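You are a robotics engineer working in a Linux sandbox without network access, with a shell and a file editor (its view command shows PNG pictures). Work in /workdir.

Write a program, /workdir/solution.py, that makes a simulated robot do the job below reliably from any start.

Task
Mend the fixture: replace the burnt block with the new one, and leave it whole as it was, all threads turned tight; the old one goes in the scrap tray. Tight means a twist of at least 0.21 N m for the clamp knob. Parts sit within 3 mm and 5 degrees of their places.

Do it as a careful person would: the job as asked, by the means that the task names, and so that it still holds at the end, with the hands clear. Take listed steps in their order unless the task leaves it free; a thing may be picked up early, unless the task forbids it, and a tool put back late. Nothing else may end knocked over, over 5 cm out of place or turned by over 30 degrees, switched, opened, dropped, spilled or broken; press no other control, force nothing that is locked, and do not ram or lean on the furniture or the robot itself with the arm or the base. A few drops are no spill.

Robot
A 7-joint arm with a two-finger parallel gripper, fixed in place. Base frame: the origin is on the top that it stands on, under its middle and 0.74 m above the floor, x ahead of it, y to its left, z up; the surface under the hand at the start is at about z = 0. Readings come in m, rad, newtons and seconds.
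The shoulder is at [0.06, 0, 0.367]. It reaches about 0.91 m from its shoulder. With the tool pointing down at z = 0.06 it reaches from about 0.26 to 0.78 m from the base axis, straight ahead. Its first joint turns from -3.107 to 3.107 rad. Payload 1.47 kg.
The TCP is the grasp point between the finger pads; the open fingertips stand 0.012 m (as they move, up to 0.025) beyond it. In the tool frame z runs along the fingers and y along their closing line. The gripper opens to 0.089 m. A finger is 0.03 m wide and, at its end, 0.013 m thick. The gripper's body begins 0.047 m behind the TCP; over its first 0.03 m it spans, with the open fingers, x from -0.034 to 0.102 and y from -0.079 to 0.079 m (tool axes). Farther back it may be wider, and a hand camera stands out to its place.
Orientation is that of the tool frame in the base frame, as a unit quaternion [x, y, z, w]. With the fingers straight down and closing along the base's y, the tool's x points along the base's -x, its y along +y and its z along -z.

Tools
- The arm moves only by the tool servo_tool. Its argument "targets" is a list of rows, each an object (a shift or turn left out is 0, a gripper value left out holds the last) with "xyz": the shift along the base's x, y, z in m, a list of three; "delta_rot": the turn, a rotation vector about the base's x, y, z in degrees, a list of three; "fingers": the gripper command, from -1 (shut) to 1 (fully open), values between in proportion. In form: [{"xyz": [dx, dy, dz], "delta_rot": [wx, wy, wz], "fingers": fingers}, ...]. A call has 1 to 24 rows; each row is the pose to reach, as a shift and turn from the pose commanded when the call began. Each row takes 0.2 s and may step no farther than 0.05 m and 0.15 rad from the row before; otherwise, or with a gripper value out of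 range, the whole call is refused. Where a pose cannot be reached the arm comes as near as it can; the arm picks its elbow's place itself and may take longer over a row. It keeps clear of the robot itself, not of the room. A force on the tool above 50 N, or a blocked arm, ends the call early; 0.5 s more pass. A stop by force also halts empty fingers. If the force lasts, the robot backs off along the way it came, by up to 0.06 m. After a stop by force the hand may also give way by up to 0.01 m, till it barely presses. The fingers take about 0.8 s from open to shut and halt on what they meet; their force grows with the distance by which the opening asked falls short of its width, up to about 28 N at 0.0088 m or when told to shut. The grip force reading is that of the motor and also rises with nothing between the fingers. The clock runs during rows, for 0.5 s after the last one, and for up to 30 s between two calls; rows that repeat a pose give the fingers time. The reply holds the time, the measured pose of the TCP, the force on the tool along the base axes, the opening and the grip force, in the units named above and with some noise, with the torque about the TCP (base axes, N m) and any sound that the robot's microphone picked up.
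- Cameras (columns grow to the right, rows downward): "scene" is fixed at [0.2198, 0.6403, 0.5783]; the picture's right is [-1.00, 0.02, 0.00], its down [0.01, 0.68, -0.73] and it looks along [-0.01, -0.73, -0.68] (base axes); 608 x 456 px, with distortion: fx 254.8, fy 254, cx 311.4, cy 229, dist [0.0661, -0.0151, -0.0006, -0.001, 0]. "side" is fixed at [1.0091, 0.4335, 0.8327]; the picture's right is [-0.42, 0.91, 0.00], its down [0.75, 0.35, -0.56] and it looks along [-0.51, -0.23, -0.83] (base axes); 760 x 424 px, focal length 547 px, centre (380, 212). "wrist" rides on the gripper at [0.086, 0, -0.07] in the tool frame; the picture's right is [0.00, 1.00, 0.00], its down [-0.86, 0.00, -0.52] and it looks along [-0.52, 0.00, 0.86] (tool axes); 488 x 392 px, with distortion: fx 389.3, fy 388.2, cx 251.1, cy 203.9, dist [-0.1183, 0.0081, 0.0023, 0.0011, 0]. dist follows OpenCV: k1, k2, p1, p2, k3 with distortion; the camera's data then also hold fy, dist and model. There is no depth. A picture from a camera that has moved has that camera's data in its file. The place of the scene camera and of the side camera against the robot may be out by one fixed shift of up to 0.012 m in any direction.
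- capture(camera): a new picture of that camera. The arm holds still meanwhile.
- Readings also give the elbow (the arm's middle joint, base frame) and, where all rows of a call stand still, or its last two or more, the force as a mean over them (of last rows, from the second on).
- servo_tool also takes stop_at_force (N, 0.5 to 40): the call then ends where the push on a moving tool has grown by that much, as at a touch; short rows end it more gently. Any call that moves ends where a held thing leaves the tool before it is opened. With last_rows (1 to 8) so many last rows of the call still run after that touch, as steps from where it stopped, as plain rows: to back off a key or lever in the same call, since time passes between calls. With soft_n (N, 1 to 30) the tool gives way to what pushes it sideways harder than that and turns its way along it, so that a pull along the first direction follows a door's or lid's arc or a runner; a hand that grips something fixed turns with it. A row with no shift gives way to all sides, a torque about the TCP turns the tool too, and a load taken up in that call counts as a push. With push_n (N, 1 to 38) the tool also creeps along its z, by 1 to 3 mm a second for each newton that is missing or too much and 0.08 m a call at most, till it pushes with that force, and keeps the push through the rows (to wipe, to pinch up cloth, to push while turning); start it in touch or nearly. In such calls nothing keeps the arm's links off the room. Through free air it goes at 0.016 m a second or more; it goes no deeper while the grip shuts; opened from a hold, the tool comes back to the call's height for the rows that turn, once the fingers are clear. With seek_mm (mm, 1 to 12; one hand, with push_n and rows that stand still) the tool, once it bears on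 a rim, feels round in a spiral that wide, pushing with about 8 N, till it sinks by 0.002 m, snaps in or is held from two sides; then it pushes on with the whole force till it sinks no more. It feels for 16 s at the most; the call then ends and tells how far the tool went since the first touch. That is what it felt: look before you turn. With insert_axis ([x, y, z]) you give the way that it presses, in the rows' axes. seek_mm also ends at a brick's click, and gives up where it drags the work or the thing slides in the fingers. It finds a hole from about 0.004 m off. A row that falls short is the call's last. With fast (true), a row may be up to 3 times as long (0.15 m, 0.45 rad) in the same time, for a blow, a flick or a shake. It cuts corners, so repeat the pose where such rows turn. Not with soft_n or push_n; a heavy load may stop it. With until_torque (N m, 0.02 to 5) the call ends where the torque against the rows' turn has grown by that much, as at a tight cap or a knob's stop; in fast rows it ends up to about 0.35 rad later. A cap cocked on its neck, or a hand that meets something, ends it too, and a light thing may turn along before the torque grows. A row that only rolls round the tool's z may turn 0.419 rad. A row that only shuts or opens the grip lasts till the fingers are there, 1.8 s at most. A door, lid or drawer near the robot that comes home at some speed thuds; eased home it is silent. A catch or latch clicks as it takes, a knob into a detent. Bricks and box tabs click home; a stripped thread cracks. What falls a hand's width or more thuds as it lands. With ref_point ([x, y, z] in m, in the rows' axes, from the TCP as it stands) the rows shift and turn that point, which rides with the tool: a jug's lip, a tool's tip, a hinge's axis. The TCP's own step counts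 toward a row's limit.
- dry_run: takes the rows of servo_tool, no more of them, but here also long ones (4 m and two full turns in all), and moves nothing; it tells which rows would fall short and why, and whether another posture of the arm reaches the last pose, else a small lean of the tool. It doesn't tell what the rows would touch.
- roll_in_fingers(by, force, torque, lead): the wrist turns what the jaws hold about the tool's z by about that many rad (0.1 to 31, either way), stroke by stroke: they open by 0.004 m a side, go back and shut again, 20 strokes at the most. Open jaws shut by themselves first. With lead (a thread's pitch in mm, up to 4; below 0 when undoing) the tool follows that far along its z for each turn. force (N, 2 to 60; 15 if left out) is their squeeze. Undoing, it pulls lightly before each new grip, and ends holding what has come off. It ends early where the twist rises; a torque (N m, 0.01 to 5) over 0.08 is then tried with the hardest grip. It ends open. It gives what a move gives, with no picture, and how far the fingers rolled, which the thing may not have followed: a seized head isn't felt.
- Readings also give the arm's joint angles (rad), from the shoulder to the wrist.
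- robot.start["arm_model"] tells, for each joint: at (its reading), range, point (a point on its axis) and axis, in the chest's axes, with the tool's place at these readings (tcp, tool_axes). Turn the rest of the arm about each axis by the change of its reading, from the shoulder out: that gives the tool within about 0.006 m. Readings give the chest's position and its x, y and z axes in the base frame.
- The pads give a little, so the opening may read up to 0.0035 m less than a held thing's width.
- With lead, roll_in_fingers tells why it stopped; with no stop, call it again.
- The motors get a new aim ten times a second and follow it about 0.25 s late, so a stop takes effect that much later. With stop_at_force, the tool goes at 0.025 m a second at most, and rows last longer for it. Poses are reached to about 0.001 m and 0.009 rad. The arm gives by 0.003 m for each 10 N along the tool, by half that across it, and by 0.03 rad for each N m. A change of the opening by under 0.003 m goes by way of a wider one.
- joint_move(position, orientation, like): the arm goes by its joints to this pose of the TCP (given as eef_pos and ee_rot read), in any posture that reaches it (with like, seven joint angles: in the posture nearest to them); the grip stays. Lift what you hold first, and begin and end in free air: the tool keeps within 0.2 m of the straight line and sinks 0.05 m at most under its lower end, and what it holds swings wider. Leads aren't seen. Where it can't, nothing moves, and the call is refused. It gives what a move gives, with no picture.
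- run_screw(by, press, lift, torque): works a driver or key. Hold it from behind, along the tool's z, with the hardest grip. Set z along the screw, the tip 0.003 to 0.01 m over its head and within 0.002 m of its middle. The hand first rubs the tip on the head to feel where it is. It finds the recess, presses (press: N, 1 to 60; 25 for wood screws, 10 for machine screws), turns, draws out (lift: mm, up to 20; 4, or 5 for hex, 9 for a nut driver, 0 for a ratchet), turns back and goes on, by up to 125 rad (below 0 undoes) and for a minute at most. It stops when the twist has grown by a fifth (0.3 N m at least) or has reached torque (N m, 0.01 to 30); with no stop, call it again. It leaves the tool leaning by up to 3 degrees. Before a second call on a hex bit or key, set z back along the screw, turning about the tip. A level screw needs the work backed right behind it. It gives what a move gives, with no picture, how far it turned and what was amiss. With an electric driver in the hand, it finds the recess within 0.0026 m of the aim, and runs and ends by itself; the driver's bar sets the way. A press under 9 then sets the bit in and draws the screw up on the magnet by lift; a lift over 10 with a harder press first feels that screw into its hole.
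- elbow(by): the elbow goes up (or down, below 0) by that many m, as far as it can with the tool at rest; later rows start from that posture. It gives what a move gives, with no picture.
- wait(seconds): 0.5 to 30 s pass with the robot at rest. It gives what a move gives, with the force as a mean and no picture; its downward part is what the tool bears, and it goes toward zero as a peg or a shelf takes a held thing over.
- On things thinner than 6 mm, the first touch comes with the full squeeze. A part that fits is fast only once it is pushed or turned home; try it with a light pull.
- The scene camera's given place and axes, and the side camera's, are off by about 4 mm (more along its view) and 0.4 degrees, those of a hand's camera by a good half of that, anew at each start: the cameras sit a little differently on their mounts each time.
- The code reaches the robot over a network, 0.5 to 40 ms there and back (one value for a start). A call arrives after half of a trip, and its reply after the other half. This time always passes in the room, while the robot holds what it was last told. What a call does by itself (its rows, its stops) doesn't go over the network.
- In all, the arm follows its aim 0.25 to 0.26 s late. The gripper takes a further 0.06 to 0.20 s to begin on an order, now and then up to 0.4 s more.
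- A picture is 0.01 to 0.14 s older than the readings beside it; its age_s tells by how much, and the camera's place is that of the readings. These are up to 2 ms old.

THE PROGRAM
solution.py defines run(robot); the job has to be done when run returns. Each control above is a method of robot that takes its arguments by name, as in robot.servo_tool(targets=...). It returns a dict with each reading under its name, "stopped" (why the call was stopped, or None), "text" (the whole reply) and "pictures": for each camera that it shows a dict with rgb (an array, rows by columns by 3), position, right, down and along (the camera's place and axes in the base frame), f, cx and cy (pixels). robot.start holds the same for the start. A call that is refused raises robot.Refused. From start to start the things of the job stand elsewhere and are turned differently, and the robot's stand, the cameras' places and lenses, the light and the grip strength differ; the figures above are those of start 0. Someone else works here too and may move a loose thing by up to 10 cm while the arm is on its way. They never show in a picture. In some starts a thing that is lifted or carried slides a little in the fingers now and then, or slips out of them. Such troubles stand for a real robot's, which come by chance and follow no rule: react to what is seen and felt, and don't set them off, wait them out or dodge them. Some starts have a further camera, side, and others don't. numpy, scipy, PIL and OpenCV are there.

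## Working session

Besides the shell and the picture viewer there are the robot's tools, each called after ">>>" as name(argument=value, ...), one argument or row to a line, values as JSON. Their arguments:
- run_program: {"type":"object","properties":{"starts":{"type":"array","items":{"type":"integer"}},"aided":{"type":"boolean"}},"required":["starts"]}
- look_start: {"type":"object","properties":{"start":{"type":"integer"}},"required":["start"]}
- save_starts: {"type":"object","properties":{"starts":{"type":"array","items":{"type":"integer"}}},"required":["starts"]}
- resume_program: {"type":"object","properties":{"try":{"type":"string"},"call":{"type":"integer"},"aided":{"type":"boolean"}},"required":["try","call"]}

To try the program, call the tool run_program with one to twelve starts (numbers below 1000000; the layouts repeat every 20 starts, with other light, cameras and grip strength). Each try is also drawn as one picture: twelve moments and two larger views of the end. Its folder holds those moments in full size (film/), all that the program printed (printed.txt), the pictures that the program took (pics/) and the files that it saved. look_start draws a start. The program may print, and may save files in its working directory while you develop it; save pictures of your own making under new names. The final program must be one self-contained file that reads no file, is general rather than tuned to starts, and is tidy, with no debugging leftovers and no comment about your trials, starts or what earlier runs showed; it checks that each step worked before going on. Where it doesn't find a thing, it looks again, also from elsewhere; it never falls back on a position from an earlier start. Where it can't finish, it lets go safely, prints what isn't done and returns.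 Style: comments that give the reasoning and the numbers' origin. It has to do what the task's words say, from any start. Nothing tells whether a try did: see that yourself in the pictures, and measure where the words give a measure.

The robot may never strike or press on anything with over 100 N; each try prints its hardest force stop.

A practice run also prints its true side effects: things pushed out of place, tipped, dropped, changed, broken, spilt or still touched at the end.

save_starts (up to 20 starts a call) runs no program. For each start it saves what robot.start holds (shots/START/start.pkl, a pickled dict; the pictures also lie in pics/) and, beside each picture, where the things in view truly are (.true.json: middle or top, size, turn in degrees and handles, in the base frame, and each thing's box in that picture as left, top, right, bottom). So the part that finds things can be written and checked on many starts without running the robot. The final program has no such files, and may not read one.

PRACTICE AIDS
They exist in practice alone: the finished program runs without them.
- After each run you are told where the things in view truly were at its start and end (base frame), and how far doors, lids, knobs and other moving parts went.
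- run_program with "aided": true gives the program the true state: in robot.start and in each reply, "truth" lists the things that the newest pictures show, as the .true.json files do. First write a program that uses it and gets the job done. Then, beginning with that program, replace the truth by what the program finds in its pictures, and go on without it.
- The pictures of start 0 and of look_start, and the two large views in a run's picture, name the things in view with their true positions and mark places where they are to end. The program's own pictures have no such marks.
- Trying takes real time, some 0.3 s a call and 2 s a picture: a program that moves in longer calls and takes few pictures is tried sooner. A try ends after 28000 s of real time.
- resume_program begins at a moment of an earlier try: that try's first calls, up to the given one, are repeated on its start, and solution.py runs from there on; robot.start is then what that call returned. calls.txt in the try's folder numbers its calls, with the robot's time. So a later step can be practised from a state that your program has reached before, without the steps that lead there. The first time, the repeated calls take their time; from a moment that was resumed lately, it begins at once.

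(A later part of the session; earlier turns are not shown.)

```bash
cd /workdir; grep -n "" runs/072_start3006/log.txt | sed -n 70,135p | cut -c1-250
```

```text
70:   #87 at [0.4416, 0.2973, 0.1348] [0.955, 0.377, -0.293, 2.183, 0.197, 0.607, 1.948] lack 0.002
71:      like 0.81 edges 0.81 colour 0.82
72: #88 recognise1 guide plate 0.81 [442.3, 298.7, 12.0] yaw -2.3 tilt 180.0 ERR [-0.7, 0.7, -0.0] dyaw -0.3 truetilt 180
73: #88 recognise2 guide plate 0.78 [442.3, 298.7, 12.0] yaw -2.3 tilt 180.0 ERR [-0.7, 0.7, -0.0] dyaw -0.3 truetilt 180
74:   #89 t=336.5 servo_tool {} [0.4416, 0.2972, 0.1349] j7 1.95 force: [0.8, 0.4, 0.8] | mean force: [-0.05, 0.15, -0.39] | wrist_torque: [-0.01, -0.02, 0.01] | width: 0.0745 | grasp_force: 0.1
75:   #90 at [0.4858, 0.297, 0.0781] [0.454, 0.946, 0.037, 1.37, 0.269, 1.372, 0.4] lack -0.004
76:      like 0.74 edges 0.74 colour 0.81
77: #91 close_on guide plate [443.0, 298.7, 12.0] yaw -2.3 tilt 179.9 ERR [0.0, 0.7, -0.0] dyaw -0.3 truetilt 180 lean [22. 27. -0.] twist 0.69 w 0.054
78:   #92 settled [ 0.  -0.3  0.7] [-0.  -0.1  0.2]
79:   #93 t=346.4 servo_tool {} [0.452, 0.298, 0.03] j7 0.38 force: [0.7, 0.2, -0.5] | mean force: [-0.02, -0.1, 0.31] | wrist_torque: [0.01, -0.03, 0.01] | width: 0.0542 | grasp_force: 27.8
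80:   #95 at [0.3758, 0.3194, 0.1101] [1.904, 0.895, -0.592, 2.62, 0.778, -0.714, 0.634] lack 0.045
81:   #96 t=356.7 elbow {'by': 0.04818405250318225} [0.376, 0.3198, 0.1102] j7 0.24 force: [0.4, 0.0, -1.3] | wrist_torque: [0.01, 0.0, -0.01] | width: 0.0542 | grasp_force: 27.4 | out of reach, approached as far as the arm can: row 1
82:   #97 t=357.6 elbow {'by': 0.025218753751376718} [0.3758, 0.3196, 0.11] j7 0.20 force: [0.3, -0.6, -1.8] | wrist_torque: [-0.03, 0.06, -0.01] | width: 0.0542 | grasp_force: 27.7 | out of reach, approached as far as the arm can: row 1
83:   #98 t=358.5 elbow {'by': 0.024309115610612216} [0.3758, 0.3195, 0.1099] j7 0.20 force: [0.6, 1.0, -0.4] | wrist_torque: [-0.03, 0.01, 0.0] | width: 0.0542 | grasp_force: 27.8 | out of reach, approached as far as the arm can: row 1
84:      like 0.62 edges 0.62 colour 0.95
85: #99 grip guide plate True [ 2.8 -0.2 20.2] pitch 145.1 ERR [0.3, 0.2, -0.4] dyaw 20.6 truetilt 90
86:   #101 t=363.2 servo_tool {'stop_at_force': 4} [0.3769, 0.3196, 0.0966] j7 0.22 force: [-0.3, -0.4, 1.1] | wrist_torque: [-0.06, 0.01, -0.01] | width: 0.0542 | grasp_force: 27.4 | stopped in row 5: the force on the tool changed by as much as was 
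87: #101 let_go guide plate [394.6, 323.9, 87.3] yaw -74.2 tilt 90.0
88:   #102 t=364.4 servo_tool {} [0.3769, 0.3196, 0.0965] j7 0.22 force: [0.6, 0.3, -0.1] | mean force: [-0.31, 0.05, -0.08] | wrist_torque: [-0.03, 0.03, -0.02] | width: 0.0746 | grasp_force: 0.0
89:   #104 at [0.4032, 0.3265, 0.2178] [0.066, 1.028, 1.286, 1.567, 2.131, -1.333, -2.238] lack 0.145
90:   #105 t=374.4 elbow {'by': 0.14776455837678226} [0.4033, 0.3267, 0.2177] j7 -2.77 force: [-0.2, 0.0, -0.6] | wrist_torque: [0.02, 0.02, -0.01] | width: 0.0743 | grasp_force: 0.0 | out of reach, approached as far as the arm can: row 1
91:   #106 t=375.3 elbow {'by': 0.08553596647630035} [0.4036, 0.3266, 0.2177] j7 -2.79 force: [-0.2, 0.1, -0.5] | wrist_torque: [0.01, 0.01, -0.04] | width: 0.0743 | grasp_force: 0.0 | out of reach, approached as far as the arm can: row 1
92:   #107 t=376.2 elbow {'by': 0.08119329132315378} [0.4035, 0.3265, 0.2176] j7 -2.79 force: [-0.2, -0.3, 0.5] | wrist_torque: [-0.01, -0.01, -0.01] | width: 0.0743 | grasp_force: 0.0 | out of reach, approached as far as the arm can: row 1
93:      like 0.86 edges 0.86 colour 0.93
94: #108 recognise1 guide plate 0.86 [392.7, 324.1, 87.0] yaw 61.5 tilt 90.0 ERR [-0.4, 0.4, 0.0] dyaw 48.5 truetilt 90
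95:   #110 t=380.6 servo_tool {'stop_at_force': 10} [0.3985, 0.3258, 0.2174] j7 -3.06 force: [0.7, -0.4, 0.3] | wrist_torque: [-0.02, -0.02, 0.0] | width: 0.0743 | grasp_force: 0.1 | out of reach, approached as far as the arm can: row 11 (row 11: joi
96:   #111 t=382.2 servo_tool {'stop_at_force': 10} [0.3966, 0.3258, 0.2357] j7 -3.07 force: [-0.2, -0.5, -0.4] | wrist_torque: [0.01, -0.04, 0.01] | width: 0.0743 | grasp_force: 0.0 | out of reach, approached as far as the arm can: row 1 (row 1: joi
97:servo_tool was refused: row 1 steps farther than a row can; nothing moved; trying again
98:   #112 t=383.5 servo_tool {'stop_at_force': 10} [0.3951, 0.3253, 0.2355] j7 -3.05 force: [-0.3, -0.8, 0.5] | wrist_torque: [0.02, -0.02, 0.0] | width: 0.0743 | grasp_force: 0.1 | out of reach, approached as far as the arm can: row 2 (row 2: joint
99:   #113 t=385.0 servo_tool {'stop_at_force': 10} [0.3935, 0.3248, 0.2511] j7 -3.06 force: [0.2, 0.4, 0.4] | wrist_torque: [0.01, -0.03, 0.02] | width: 0.0743 | grasp_force: 0.0 | out of reach, approached as far as the arm can: row 1 (row 1: joint 
100:servo_tool was refused: row 1 steps farther than a row can; nothing moved; trying again
101:   #114 t=386.4 servo_tool {'stop_at_force': 10} [0.3919, 0.3244, 0.2511] j7 -3.06 force: [0.0, 0.7, 0.6] | wrist_torque: [-0.01, 0.02, -0.03] | width: 0.0743 | grasp_force: 0.1 | out of reach, approached as far as the arm can: row 2 (row 2: join
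102:   #115 t=388.1 servo_tool {'stop_at_force': 10} [0.3897, 0.3249, 0.269] j7 -3.06 force: [0.3, 0.4, 0.6] | wrist_torque: [0.0, 0.01, 0.02] | width: 0.0743 | grasp_force: 0.0 | out of reach, approached as far as the arm can: row 1 (row 1: joint 6,
103:servo_tool was refused: row 1 steps farther than a row can; nothing moved; trying again
104:   #116 t=389.4 servo_tool {'stop_at_force': 10} [0.389, 0.3238, 0.2687] j7 -3.06 force: [0.4, -0.2, 0.1] | wrist_torque: [0.0, 0.02, 0.0] | width: 0.0743 | grasp_force: 0.2 | out of reach, approached as far as the arm can: row 2 (row 2: joint 6,
105:   #117 t=390.7 servo_tool {'stop_at_force': 10} [0.3878, 0.3233, 0.2777] j7 -3.06 force: [-0.1, -1.0, -0.9] | wrist_torque: [-0.01, 0.01, 0.01] | width: 0.0743 | grasp_force: 0.0 | out of reach, approached as far as the arm can: row 1 (row 1: jo
106:servo_tool was refused: row 1 steps farther than a row can; nothing moved; trying again
107:   #118 t=392.1 servo_tool {'stop_at_force': 10} [0.3869, 0.3237, 0.2777] j7 -3.05 force: [0.2, -0.8, 0.6] | wrist_torque: [-0.01, 0.02, 0.0] | width: 0.0743 | grasp_force: 0.1 | out of reach, approached as far as the arm can: row 2 (row 2: joint
108:   #119 t=393.3 servo_tool {'stop_at_force': 10} [0.3853, 0.3233, 0.2863] j7 -3.06 force: [0.3, -0.4, 0.4] | wrist_torque: [-0.01, -0.01, -0.01] | width: 0.0743 | grasp_force: 0.1 | out of reach, approached as far as the arm can: row 1 (row 1: jo
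109:servo_tool was refused: row 1 steps farther than a row can; nothing moved; trying again
110:   #120 t=394.6 servo_tool {'stop_at_force': 10} [0.3853, 0.3233, 0.2862] j7 -3.06 force: [-0.1, 0.2, -0.5] | wrist_torque: [-0.01, 0.01, 0.0] | width: 0.0743 | grasp_force: 0.2 | out of reach, approached as far as the arm can: row 2 (row 2: join
111:   #121 t=395.8 servo_tool {'stop_at_force': 10} [0.3838, 0.3231, 0.2941] j7 -3.05 force: [-0.1, 0.1, -0.1] | wrist_torque: [0.0, -0.03, 0.02] | width: 0.0743 | grasp_force: 0.1 | out of reach, approached as far as the arm can: row 1 (row 1: join
112:servo_tool was refused: row 1 steps farther than a row can; nothing moved; trying again
113:   #122 t=397.1 servo_tool {'stop_at_force': 10} [0.3838, 0.3231, 0.2939] j7 -3.06 force: [-1.0, 0.3, -0.2] | wrist_torque: [0.0, -0.02, 0.0] | width: 0.0743 | grasp_force: 0.0 | out of reach, approached as far as the arm can: row 2 (row 2: joint
114:   #123 t=398.4 servo_tool {'stop_at_force': 10} [0.3822, 0.3228, 0.3044] j7 -3.06 force: [-0.6, 0.3, -0.7] | wrist_torque: [0.0, -0.01, -0.04] | width: 0.0743 | grasp_force: 0.1 | out of reach, approached as far as the arm can: row 1 (row 1: joi
115:servo_tool was refused: row 1 steps farther than a row can; nothing moved; trying again
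116:   #124 t=399.6 servo_tool {'stop_at_force': 10} [0.3815, 0.3224, 0.3048] j7 -3.07 force: [0.7, -0.2, -0.8] | wrist_torque: [-0.02, 0.03, 0.0] | width: 0.0743 | grasp_force: 0.1 | out of reach, approached as far as the arm can: row 2 (row 2: join
117:   #125 t=400.8 servo_tool {'stop_at_force': 10} [0.3797, 0.3224, 0.3122] j7 -3.06 force: [-0.2, -0.8, 0.2] | wrist_torque: [0.0, -0.04, 0.06] | width: 0.0743 | grasp_force: 0.0 | out of reach, approached as far as the arm can: row 1 (row 1: join
118:servo_tool was refused: row 1 steps farther than a row can; nothing moved; trying again
119:   #126 t=402.0 servo_tool {'stop_at_force': 10} [0.3797, 0.3224, 0.3121] j7 -3.06 force: [0.5, 0.4, -0.5] | wrist_torque: [-0.01, 0.03, 0.01] | width: 0.0743 | grasp_force: 0.0 | out of reach, approached as far as the arm can: row 2 (row 2: join
120:   #127 t=403.2 servo_tool {'stop_at_force': 10} [0.3768, 0.3221, 0.3201] j7 -3.05 force: [0.4, 0.2, 0.2] | wrist_torque: [-0.01, -0.04, 0.01] | width: 0.0743 | grasp_force: 0.1 | out of reach, approached as far as the arm can: row 1 (row 1: join
121:servo_tool was refused: row 1 steps farther than a row can; nothing moved; trying again
122:   #128 t=404.4 servo_tool {'stop_at_force': 10} [0.3769, 0.3221, 0.32] j7 -3.06 force: [-1.0, -0.5, 0.4] | wrist_torque: [0.0, 0.01, 0.01] | width: 0.0743 | grasp_force: 0.0 | out of reach, approached as far as the arm can: row 2 (row 2: joint 6
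123:   #129 t=405.7 servo_tool {'stop_at_force': 10} [0.3748, 0.3216, 0.3295] j7 -3.06 force: [0.6, 0.2, 0.2] | wrist_torque: [0.02, -0.05, 0.01] | width: 0.0743 | grasp_force: 0.1 | out of reach, approached as far as the arm can: row 1 (row 1: joint
124:servo_tool was refused: row 1 steps farther than a row can; nothing moved; trying again
125:   #130 t=407.0 servo_tool {'stop_at_force': 10} [0.3749, 0.3215, 0.3296] j7 -3.06 force: [-0.8, -0.4, 0.0] | wrist_torque: [0.04, 0.02, 0.02] | width: 0.0743 | grasp_force: 0.1 | out of reach, approached as far as the arm can: row 2 (row 2: join
126:   #131 t=408.2 servo_tool {'stop_at_force': 10} [0.3719, 0.3211, 0.3376] j7 -3.05 force: [-0.1, 0.5, 0.4] | wrist_torque: [0.02, 0.01, 0.0] | width: 0.0743 | grasp_force: 0.1 | out of reach, approached as far as the arm can: row 1 (row 1: joint 
127:servo_tool was refused: row 1 steps farther than a row can; nothing moved; trying again
128:   #132 t=409.4 servo_tool {'stop_at_force': 10} [0.3721, 0.321, 0.3376] j7 -3.05 force: [-0.5, -1.1, 0.1] | wrist_torque: [0.0, -0.03, 0.01] | width: 0.0743 | grasp_force: 0.1 | out of reach, approached as far as the arm can: row 2 (row 2: joint
129:   #133 t=410.5 servo_tool {'stop_at_force': 10} [0.3704, 0.3209, 0.3432] j7 -3.06 force: [0.3, 0.3, 0.2] | wrist_torque: [0.0, -0.01, -0.01] | width: 0.0746 | grasp_force: 0.0 | out of reach, approached as far as the arm can: row 1 (row 1: joint
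130:servo_tool was refused: row 1 steps farther than a row can; nothing moved; trying again
131:   #134 t=411.3 servo_tool {} [0.3687, 0.3204, 0.3513] j7 -3.06 force: [0.0, 0.1, -0.3] | wrist_torque: [-0.03, 0.01, -0.01] | width: 0.0745 | grasp_force: 0.0 | out of reach, approached as far as the arm can: row 1 (row 1: joint 6, 7 at its end 
132:   #135 t=417.1 joint_move {'position': [0.3687, 0.3204, 0.3513], 'orientation': [0.6998701021708191, 0.7142701450343609, -4.285468402212124e-17, 4.37364323421423e-17], 'like': [-0.03, 1.061, 1.749, 1.627, 0.0, 1.0, -0.7871673979104785]} [0.3683,
133:   #137 at [0.4032, 0.3224, 0.2165] [-0.412, 0.429, 1.23, 2.168, -0.531, 0.897, 1.946] lack 0.023
134:   #138 t=425.7 elbow {'by': 0.02648594197051157} [0.4029, 0.3225, 0.2169] j7 1.66 force: [0.5, -0.5, -0.5] | wrist_torque: [0.01, -0.06, -0.02] | width: 0.0745 | grasp_force: 0.0
135:      like 0.88 edges 0.88 colour 0.96
```

```bash
cd /workdir; grep -n "" runs/072_start3036/log.txt | grep -v "like " | sed -n 70,160p | cut -c1-230
```

```text
81: #87 recognise1 scrap tray 0.98 [684.2, -294.6, 0.0] yaw -1.4 tilt 0.0 ERR [-0.8, -0.6, -0.2] dyaw -0.4 truetilt 0
82:   #88 t=297.3 servo_tool {} [0.6878, -0.2775, 0.1845] j7 -1.29 force: [0.3, -0.2, -0.4] | mean force: [-0.07, -0.15, -0.05] | wrist_torque: [-0.03, -0.02, 0.01] | width: 0.0499 | grasp_force: 0.1
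83:   #89 at [0.5305, -0.2497, 0.0716] [-0.449, 0.632, -0.04, 1.97, 0.056, 0.545, -0.529] lack -0.0
85: #90 close_on burnt block [532.6, -249.3, 16.0] yaw -0.2 tilt 0.0 ERR [0.6, 0.7, 0.0] dyaw -0.2 truetilt 0 lean [-0.  0.  0.] twist -0.48 w 0.030
86:   #95 settled [ 0.3  0.  -0. ] [-0.3  0.2  0.4]
87:   #96 t=307.9 servo_tool {} [0.5329, -0.2497, 0.0479] j7 -0.52 force: [-0.7, -2.5, 1.1] | mean force: [-0.12, -0.74, -0.13] | wrist_torque: [-0.02, -0.03, -0.03] | width: 0.0299 | grasp_force: 28.1
88:   #100 t=313.0 servo_tool {} [0.6191, -0.2771, 0.0979] j7 -0.47 force: [0.2, 0.2, -0.5] | mean force: [0.13, 0.11, -0.1] | wrist_torque: [-0.03, 0.0, -0.01] | width: 0.0001 | grasp_force: 23.1
89:the burnt block has slipped out of the fingers; trying again
90:   #101 t=314.3 servo_tool {} [0.6189, -0.2768, 0.0989] j7 -0.47 force: [-0.5, 0.2, -0.2] | mean force: [-0.21, -0.01, 0.0] | wrist_torque: [-0.04, -0.01, 0.0] | width: 0.0604 | grasp_force: 0.2
91:   #102 at [0.5499, -0.259, 0.1101] [-0.435, 0.593, -0.054, 1.894, 0.04, 0.651, -0.511] lack -0.001
93: #103 recognise1 burnt block 0.51 [613.3, -280.8, 15.0] yaw -72.2 tilt 90.0 ERR [0.8, 0.1, -0.0] dyaw -0.2 truetilt 90
94:   #104 at [0.6051, -0.2726, 0.1149] [-0.188, 0.77, -0.337, 1.614, 0.328, 0.81, 0.862] lack 0.006
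95:   #105 t=323.0 elbow {'by': 0.009415935446218878} [0.6042, -0.2728, 0.1146] j7 0.94 force: [-0.3, 0.0, 0.3] | wrist_torque: [0.0, 0.03, 0.0] | width: 0.0604 | grasp_force: 0.0
97: #106 recognise1 burnt block 0.57 [612.6, -281.5, 15.0] yaw -73.0 tilt 90.0 ERR [0.0, -0.4, -0.0] dyaw -1.0 truetilt 90
98: #106 recognise2 burnt block 0.47 [612.9, -281.4, 15.0] yaw -73.8 tilt 90.0 ERR [0.3, -0.1, -0.0] dyaw -1.8 truetilt 90
99:   #107 at [0.5927, -0.2849, 0.1148] [-0.588, 0.724, 0.115, 1.648, -0.112, 0.773, -0.463] lack -0.0
101: #108 recognise1 burnt block 0.57 [613.2, -280.7, 15.0] yaw -72.0 tilt 90.0 ERR [0.6, 0.3, -0.0] dyaw -0.0 truetilt 90
102: #108 recognise2 burnt block 0.57 [612.7, -281.3, 15.0] yaw -73.2 tilt 90.0 ERR [0.1, -0.2, -0.0] dyaw -1.2 truetilt 90
103:   #109 at [0.7013, -0.2839, 0.1851] [-0.517, 1.026, 0.209, 0.902, -0.192, 1.227, -0.946] lack 0.002
105: #110 recognise1 scrap tray 0.99 [684.0, -294.3, 0.0] yaw -1.4 tilt 0.0 ERR [-1.0, -0.3, -0.2] dyaw -0.4 truetilt 0
106:   #111 t=341.3 servo_tool {} [0.7013, -0.2836, 0.1846] j7 -0.95 force: [-0.7, 0.9, 0.5] | mean force: [-0.06, -0.2, -0.14] | wrist_torque: [-0.02, 0.0, -0.01] | width: 0.0645 | grasp_force: 0.1
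107:   #112 at [0.5859, -0.2883, 0.0582] [-0.969, 0.819, 0.436, 1.922, 0.222, 0.209, -1.208] lack 0.006
108:   #113 t=345.2 elbow {'by': 0.008934516005248635} [0.5858, -0.2884, 0.0585] j7 -1.32 force: [-1.2, 0.4, 0.3] | wrist_torque: [0.01, 0.0, 0.0] | width: 0.0645 | grasp_force: 0.0
110: #114 close_on burnt block [613.0, -280.7, 15.0] yaw -72.3 tilt 90.0 ERR [0.5, 0.2, -0.0] dyaw -0.3 truetilt 90 lean [ 18. -17.   0.] twist -0.80 w 0.044
111:   #115 settled [ 0.1 -0.1 -0.5] [ 0.3 -0.1 -0.2]
112:   #116 t=348.7 servo_tool {} [0.5925, -0.287, 0.0459] j7 -1.33 force: [-0.7, -0.5, 0.6] | mean force: [-0.07, -0.16, 0.18] | wrist_torque: [-0.01, 0.02, 0.01] | width: 0.044 | grasp_force: 27.1
113:   #119 t=353.5 servo_tool {} [0.5929, -0.2877, 0.1065] j7 -1.28 force: [-0.6, -0.2, 0.3] | mean force: [-0.02, 0.02, 0.15] | wrist_torque: [0.0, 0.0, -0.02] | width: 0.0 | grasp_force: 22.5
114:the burnt block has slipped out of the fingers; trying again
115:   #120 t=354.9 servo_tool {} [0.5929, -0.2877, 0.1064] j7 -1.28 force: [0.3, -0.3, -0.4] | mean force: [0.22, -0.02, 0.09] | wrist_torque: [0.04, -0.02, 0.01] | width: 0.0601 | grasp_force: 0.0
116:   #121 at [0.6052, -0.2882, 0.111] [-0.564, 0.766, 0.096, 1.585, -0.098, 0.789, -1.234] lack 0.001
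118: #122 recognise1 burnt block 0.51 [600.4, -286.0, 21.6] yaw -90.1 tilt 102.7 ERR [-0.4, 0.9, 7.4] dyaw 1.9 truetilt 163
119:   #123 at [0.581, -0.2806, 0.1188] [-0.361, 0.684, -0.155, 1.709, 0.148, 0.757, -0.099] lack 0.003
120:   #124 t=364.1 elbow {'by': 0.006388579663714864} [0.5811, -0.2807, 0.1188] j7 -0.02 force: [0.0, 1.0, 0.7] | wrist_torque: [0.02, -0.01, -0.03] | width: 0.0601 | grasp_force: 0.2
122: #125 recognise1 burnt block 1.00 [591.7, -286.0, 17.3] yaw -92.3 tilt 163.1 ERR [-2.2, 1.2, -4.3] dyaw -0.3 truetilt 163
123: #125 recognise2 burnt block 0.98 [592.9, -287.2, 20.2] yaw -94.2 tilt 160.3 ERR [-1.4, 0.6, -1.2] dyaw -2.2 truetilt 163
124:   #126 at [0.7052, -0.2929, 0.1842] [-0.459, 1.087, 0.075, 0.78, -0.065, 1.283, -0.482] lack -0.001
126: #127 recognise1 scrap tray 0.96 [684.1, -294.2, 0.0] yaw -1.3 tilt 0.0 ERR [-0.9, -0.2, -0.2] dyaw -0.3 truetilt 0
127:   #128 t=371.1 servo_tool {} [0.7052, -0.2927, 0.1829] j7 -0.48 force: [0.3, 0.2, 0.1] | mean force: [0.03, -0.12, -0.08] | wrist_torque: [0.02, -0.02, 0.02] | width: 0.0643 | grasp_force: 0.0
128:   #129 at [0.5624, -0.2864, 0.0532] [-1.225, 0.916, 0.686, 2.142, 0.288, -0.229, -1.082] lack 0.023
129:   #130 t=375.8 elbow {'by': 0.025681044914047654} [0.5623, -0.2864, 0.0535] j7 -1.08 force: [0.1, 0.8, -0.3] | wrist_torque: [-0.04, 0.01, 0.03] | width: 0.0643 | grasp_force: 0.0 | out of reach, approached as far as the arm 
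130:   #131 t=376.6 elbow {'by': 0.025537179434108933} [0.5623, -0.2864, 0.0535] j7 -1.08 force: [0.6, -0.5, -1.1] | wrist_torque: [0.0, 0.0, -0.02] | width: 0.0643 | grasp_force: 0.0 | out of reach, approached as far as the arm c
131:   #132 t=377.6 elbow {'by': 0.025537179434108933} [0.5623, -0.2864, 0.0534] j7 -1.08 force: [-0.3, 1.2, -0.6] | wrist_torque: [0.04, -0.01, 0.04] | width: 0.0643 | grasp_force: 0.0 | out of reach, approached as far as the arm
133: #133 close_on burnt block [593.1, -287.0, 20.5] yaw -93.3 tilt 162.5 ERR [-0.8, 0.7, -1.0] dyaw -1.3 truetilt 163 lean [ 19. -32.   0.] twist -0.43 w 0.044
134:   #134 t=380.2 servo_tool {'stop_at_force': 4} [0.5704, -0.287, 0.039] j7 -1.10 force: [0.4, 0.6, 0.5] | wrist_torque: [-0.01, -0.01, 0.0] | width: 0.0643 | grasp_force: 0.1 | stopped in row 5: the force on the tool changed b
135:   #136 t=382.8 servo_tool {} [0.5709, -0.291, 0.0443] j7 -1.10 force: [-1.7, -3.1, 4.8] | mean force: [-2.06, -1.52, 4.66] | wrist_torque: [-0.1, 0.04, -0.04] | width: 0.0 | grasp_force: 22.8
136:   #137 t=384.7 servo_tool {} [0.5709, -0.291, 0.0443] j7 -1.10 force: [-0.4, 0.3, 0.5] | mean force: [-0.1, 0.44, 0.51] | wrist_torque: [0.03, 0.0, 0.02] | width: 0.0642 | grasp_force: 0.0
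137:the fingers did not get hold of the burnt block; trying again
138:   #139 at [0.5818, -0.2925, 0.1108] [-0.497, 0.714, -0.016, 1.674, 0.012, 0.756, -1.098] lack -0.001
140: #140 recognise1 burnt block 0.61 [599.2, -281.0, 20.0] yaw -111.1 tilt 180.0
141:   #141 at [0.5937, -0.2713, 0.1101] [-0.208, 0.747, -0.314, 1.662, 0.305, 0.784, 0.342] lack 0.004
142:   #142 t=397.6 elbow {'by': 0.00698315704897223} [0.5937, -0.2714, 0.1103] j7 0.38 force: [0.5, 0.0, -0.2] | wrist_torque: [-0.02, -0.01, 0.02] | width: 0.0642 | grasp_force: 0.1
144: #143 recognise1 burnt block 0.87 [598.0, -279.3, 15.5] yaw -110.3 tilt 180.0
145: #143 recognise2 burnt block 0.77 [599.3, -280.8, 20.0] yaw -111.4 tilt 180.0
146:   #144 at [0.6954, -0.3104, 0.1834] [-0.354, 1.08, -0.23, 0.808, 0.208, 1.272, 0.44] lack 0.004
147:   #145 t=405.5 elbow {'by': 0.007252734979554196} [0.6954, -0.3104, 0.1835] j7 0.44 force: [0.6, -0.5, -0.5] | wrist_torque: [-0.01, -0.02, 0.02] | width: 0.0642 | grasp_force: 0.0
149: #146 recognise1 scrap tray 0.77 [685.1, -293.7, 0.0] yaw -1.5 tilt 0.0
150:   #147 at [0.7018, -0.2825, 0.1835] [-0.428, 1.012, 0.026, 0.916, -0.024, 1.21, -1.016] lack 0.002
152: #148 recognise1 scrap tray 0.99 [684.4, -294.7, 0.0] yaw -1.5 tilt 0.0
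153:   #149 t=412.7 servo_tool {} [0.7017, -0.2825, 0.1835] j7 -1.02 force: [0.0, 0.7, -0.4] | mean force: [-0.38, -0.08, 0.08] | wrist_torque: [0.03, 0.0, -0.01] | width: 0.0642 | grasp_force: 0.0
154:   #150 at [0.5863, -0.2757, 0.0525] [-0.37, 0.831, -0.127, 1.674, 0.159, 0.648, -0.208] lack 0.0
156: #151 close_on burnt block [598.8, -280.0, 17.3] yaw -110.1 tilt 180.0 lean [-0. -0.  0.] twist -0.13 w 0.044
157:   #159 settled [-1.  -0.4 -0. ] [0.  0.  0.1]
158:   #160 t=425.6 servo_tool {} [0.586, -0.2743, 0.0269] j7 -0.24 force: [-1.8, 1.7, 2.0] | mean force: [-1.41, 1.83, 1.84] | wrist_torque: [0.8, -0.43, 0.91] | width: 0.0552 | grasp_force: 27.6
159:   #161 t=427.1 servo_tool {} [0.5863, -0.2743, 0.0267] j7 -0.24 force: [0.6, 1.3, 0.7] | mean force: [-0.02, -0.09, 0.07] | wrist_torque: [0.03, 0.03, 0.01] | width: 0.0638 | grasp_force: 0.0
160:the fingers did not get hold of the burnt block; trying again
161:   #163 at [0.5884, -0.2768, 0.107] [-0.372, 0.719, -0.127, 1.686, 0.117, 0.742, -0.274] lack 0.003
163: #164 recognise1 burnt block 0.84 [597.7, -279.7, 15.5] yaw -110.4 tilt 180.0
164:   #165 at [0.5919, -0.2896, 0.1052] [-0.628, 0.754, 0.154, 1.63, -0.143, 0.77, -1.508] lack 0.004
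165:   #166 t=436.7 elbow {'by': 0.007194727552550459} [0.592, -0.2896, 0.1053] j7 -1.51 force: [-0.6, -0.2, -0.1] | wrist_torque: [-0.03, 0.01, 0.01] | width: 0.0638 | grasp_force: 0.1
167: #167 recognise1 burnt block 0.91 [597.9, -282.4, 14.7] yaw -109.6 tilt 180.0
168: #167 recognise2 burnt block 0.68 [599.0, -280.5, 18.0] yaw -110.4 tilt 180.0
169:   #168 at [0.6957, -0.2771, 0.1843] [-0.489, 0.977, 0.152, 0.984, -0.141, 1.192, -1.41] lack 0.001
171: #169 recognise1 scrap tray 0.98 [685.1, -294.4, 0.0] yaw -1.5 tilt 0.0
172:   #170 t=446.0 servo_tool {} [0.6954, -0.2777, 0.1842] j7 -1.41 force: [0.6, -0.1, -0.1] | mean force: [0.02, 0.35, 0.01] | wrist_torque: [-0.01, 0.02, -0.01] | width: 0.0638 | grasp_force: 0.0
173:   #171 at [0.5851, -0.2753, 0.0499] [-0.405, 0.829, -0.086, 1.681, 0.105, 0.632, -0.195] lack 0.002
175: #172 close_on burnt block [598.9, -280.1, 17.4] yaw -110.1 tilt 180.0 lean [-0. -0.  0.] twist -0.13 w 0.044
176:   #180 settled [-0.4 -0.2  0.1] [-0.1  0.  -0. ]
177:   #181 t=459.0 servo_tool {} [0.5876, -0.275, 0.0272] j7 -0.22 force: [0.5, 0.8, 1.4] | mean force: [0.27, 1.14, 1.62] | wrist_torque: [1.0, -0.39, 0.68] | width: 0.0544 | grasp_force: 27.1
178:   #182 t=459.9 servo_tool {} [0.586, -0.2762, 0.0266] j7 -0.20 force: [0.1, 0.5, 0.3] | mean force: [0.02, 0.86, 1.03] | wrist_torque: [0.02, 0.01, -0.02] | width: 0.0644 | grasp_force: 0.0
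179:the fingers did not get hold of the burnt block; trying again
180:   #184 at [0.5888, -0.2764, 0.108] [-0.414, 0.714, -0.08, 1.688, 0.079, 0.74, -0.253] lack 0.002
182: #185 recognise1 burnt block 0.83 [597.3, -280.0, 15.3] yaw -110.3 tilt 180.0
183:   #186 at [0.5969, -0.2703, 0.1055] [-0.197, 0.768, -0.323, 1.642, 0.319, 0.791, 0.869] lack 0.008
184:   #187 t=469.3 elbow {'by': 0.011144174421486405} [0.5969, -0.2703, 0.1055] j7 0.87 force: [-0.3, 0.3, -0.1] | wrist_torque: [0.01, 0.01, -0.04] | width: 0.0644 | grasp_force: 0.1
186: #188 recognise1 burnt block 0.85 [599.7, -281.0, 20.0] yaw -109.9 tilt 180.0
187: #188 recognise2 burnt block 0.84 [598.7, -280.1, 18.3] yaw -110.3 tilt 176.7
188:   #189 at [0.6893, -0.3143, 0.1828] [-0.328, 1.04, -0.283, 0.895, 0.253, 1.227, 0.75] lack 0.006
189:   #190 t=479.9 elbow {'by': 0.00878808987503121} [0.6892, -0.3142, 0.183] j7 0.75 force: [0.2, -0.1, 0.2] | wrist_torque: [0.0, 0.0, -0.01] | width: 0.0644 | grasp_force: 0.0
191: #191 recognise1 scrap tray 0.86 [685.2, -293.2, 0.1] yaw -1.5 tilt 0.0
192:   #192 t=482.2 servo_tool {} [0.6892, -0.3142, 0.183] j7 0.75 force: [-0.5, 0.6, 0.2] | mean force: [-0.14, -0.09, 0.11] | wrist_torque: [-0.01, 0.0, 0.03] | width: 0.0644 | grasp_force: 0.1
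193:   #193 at [0.5776, -0.2711, 0.049] [-0.602, 0.75, 0.154, 2.082, 0.286, -0.113, -0.449] lack 0.002
```

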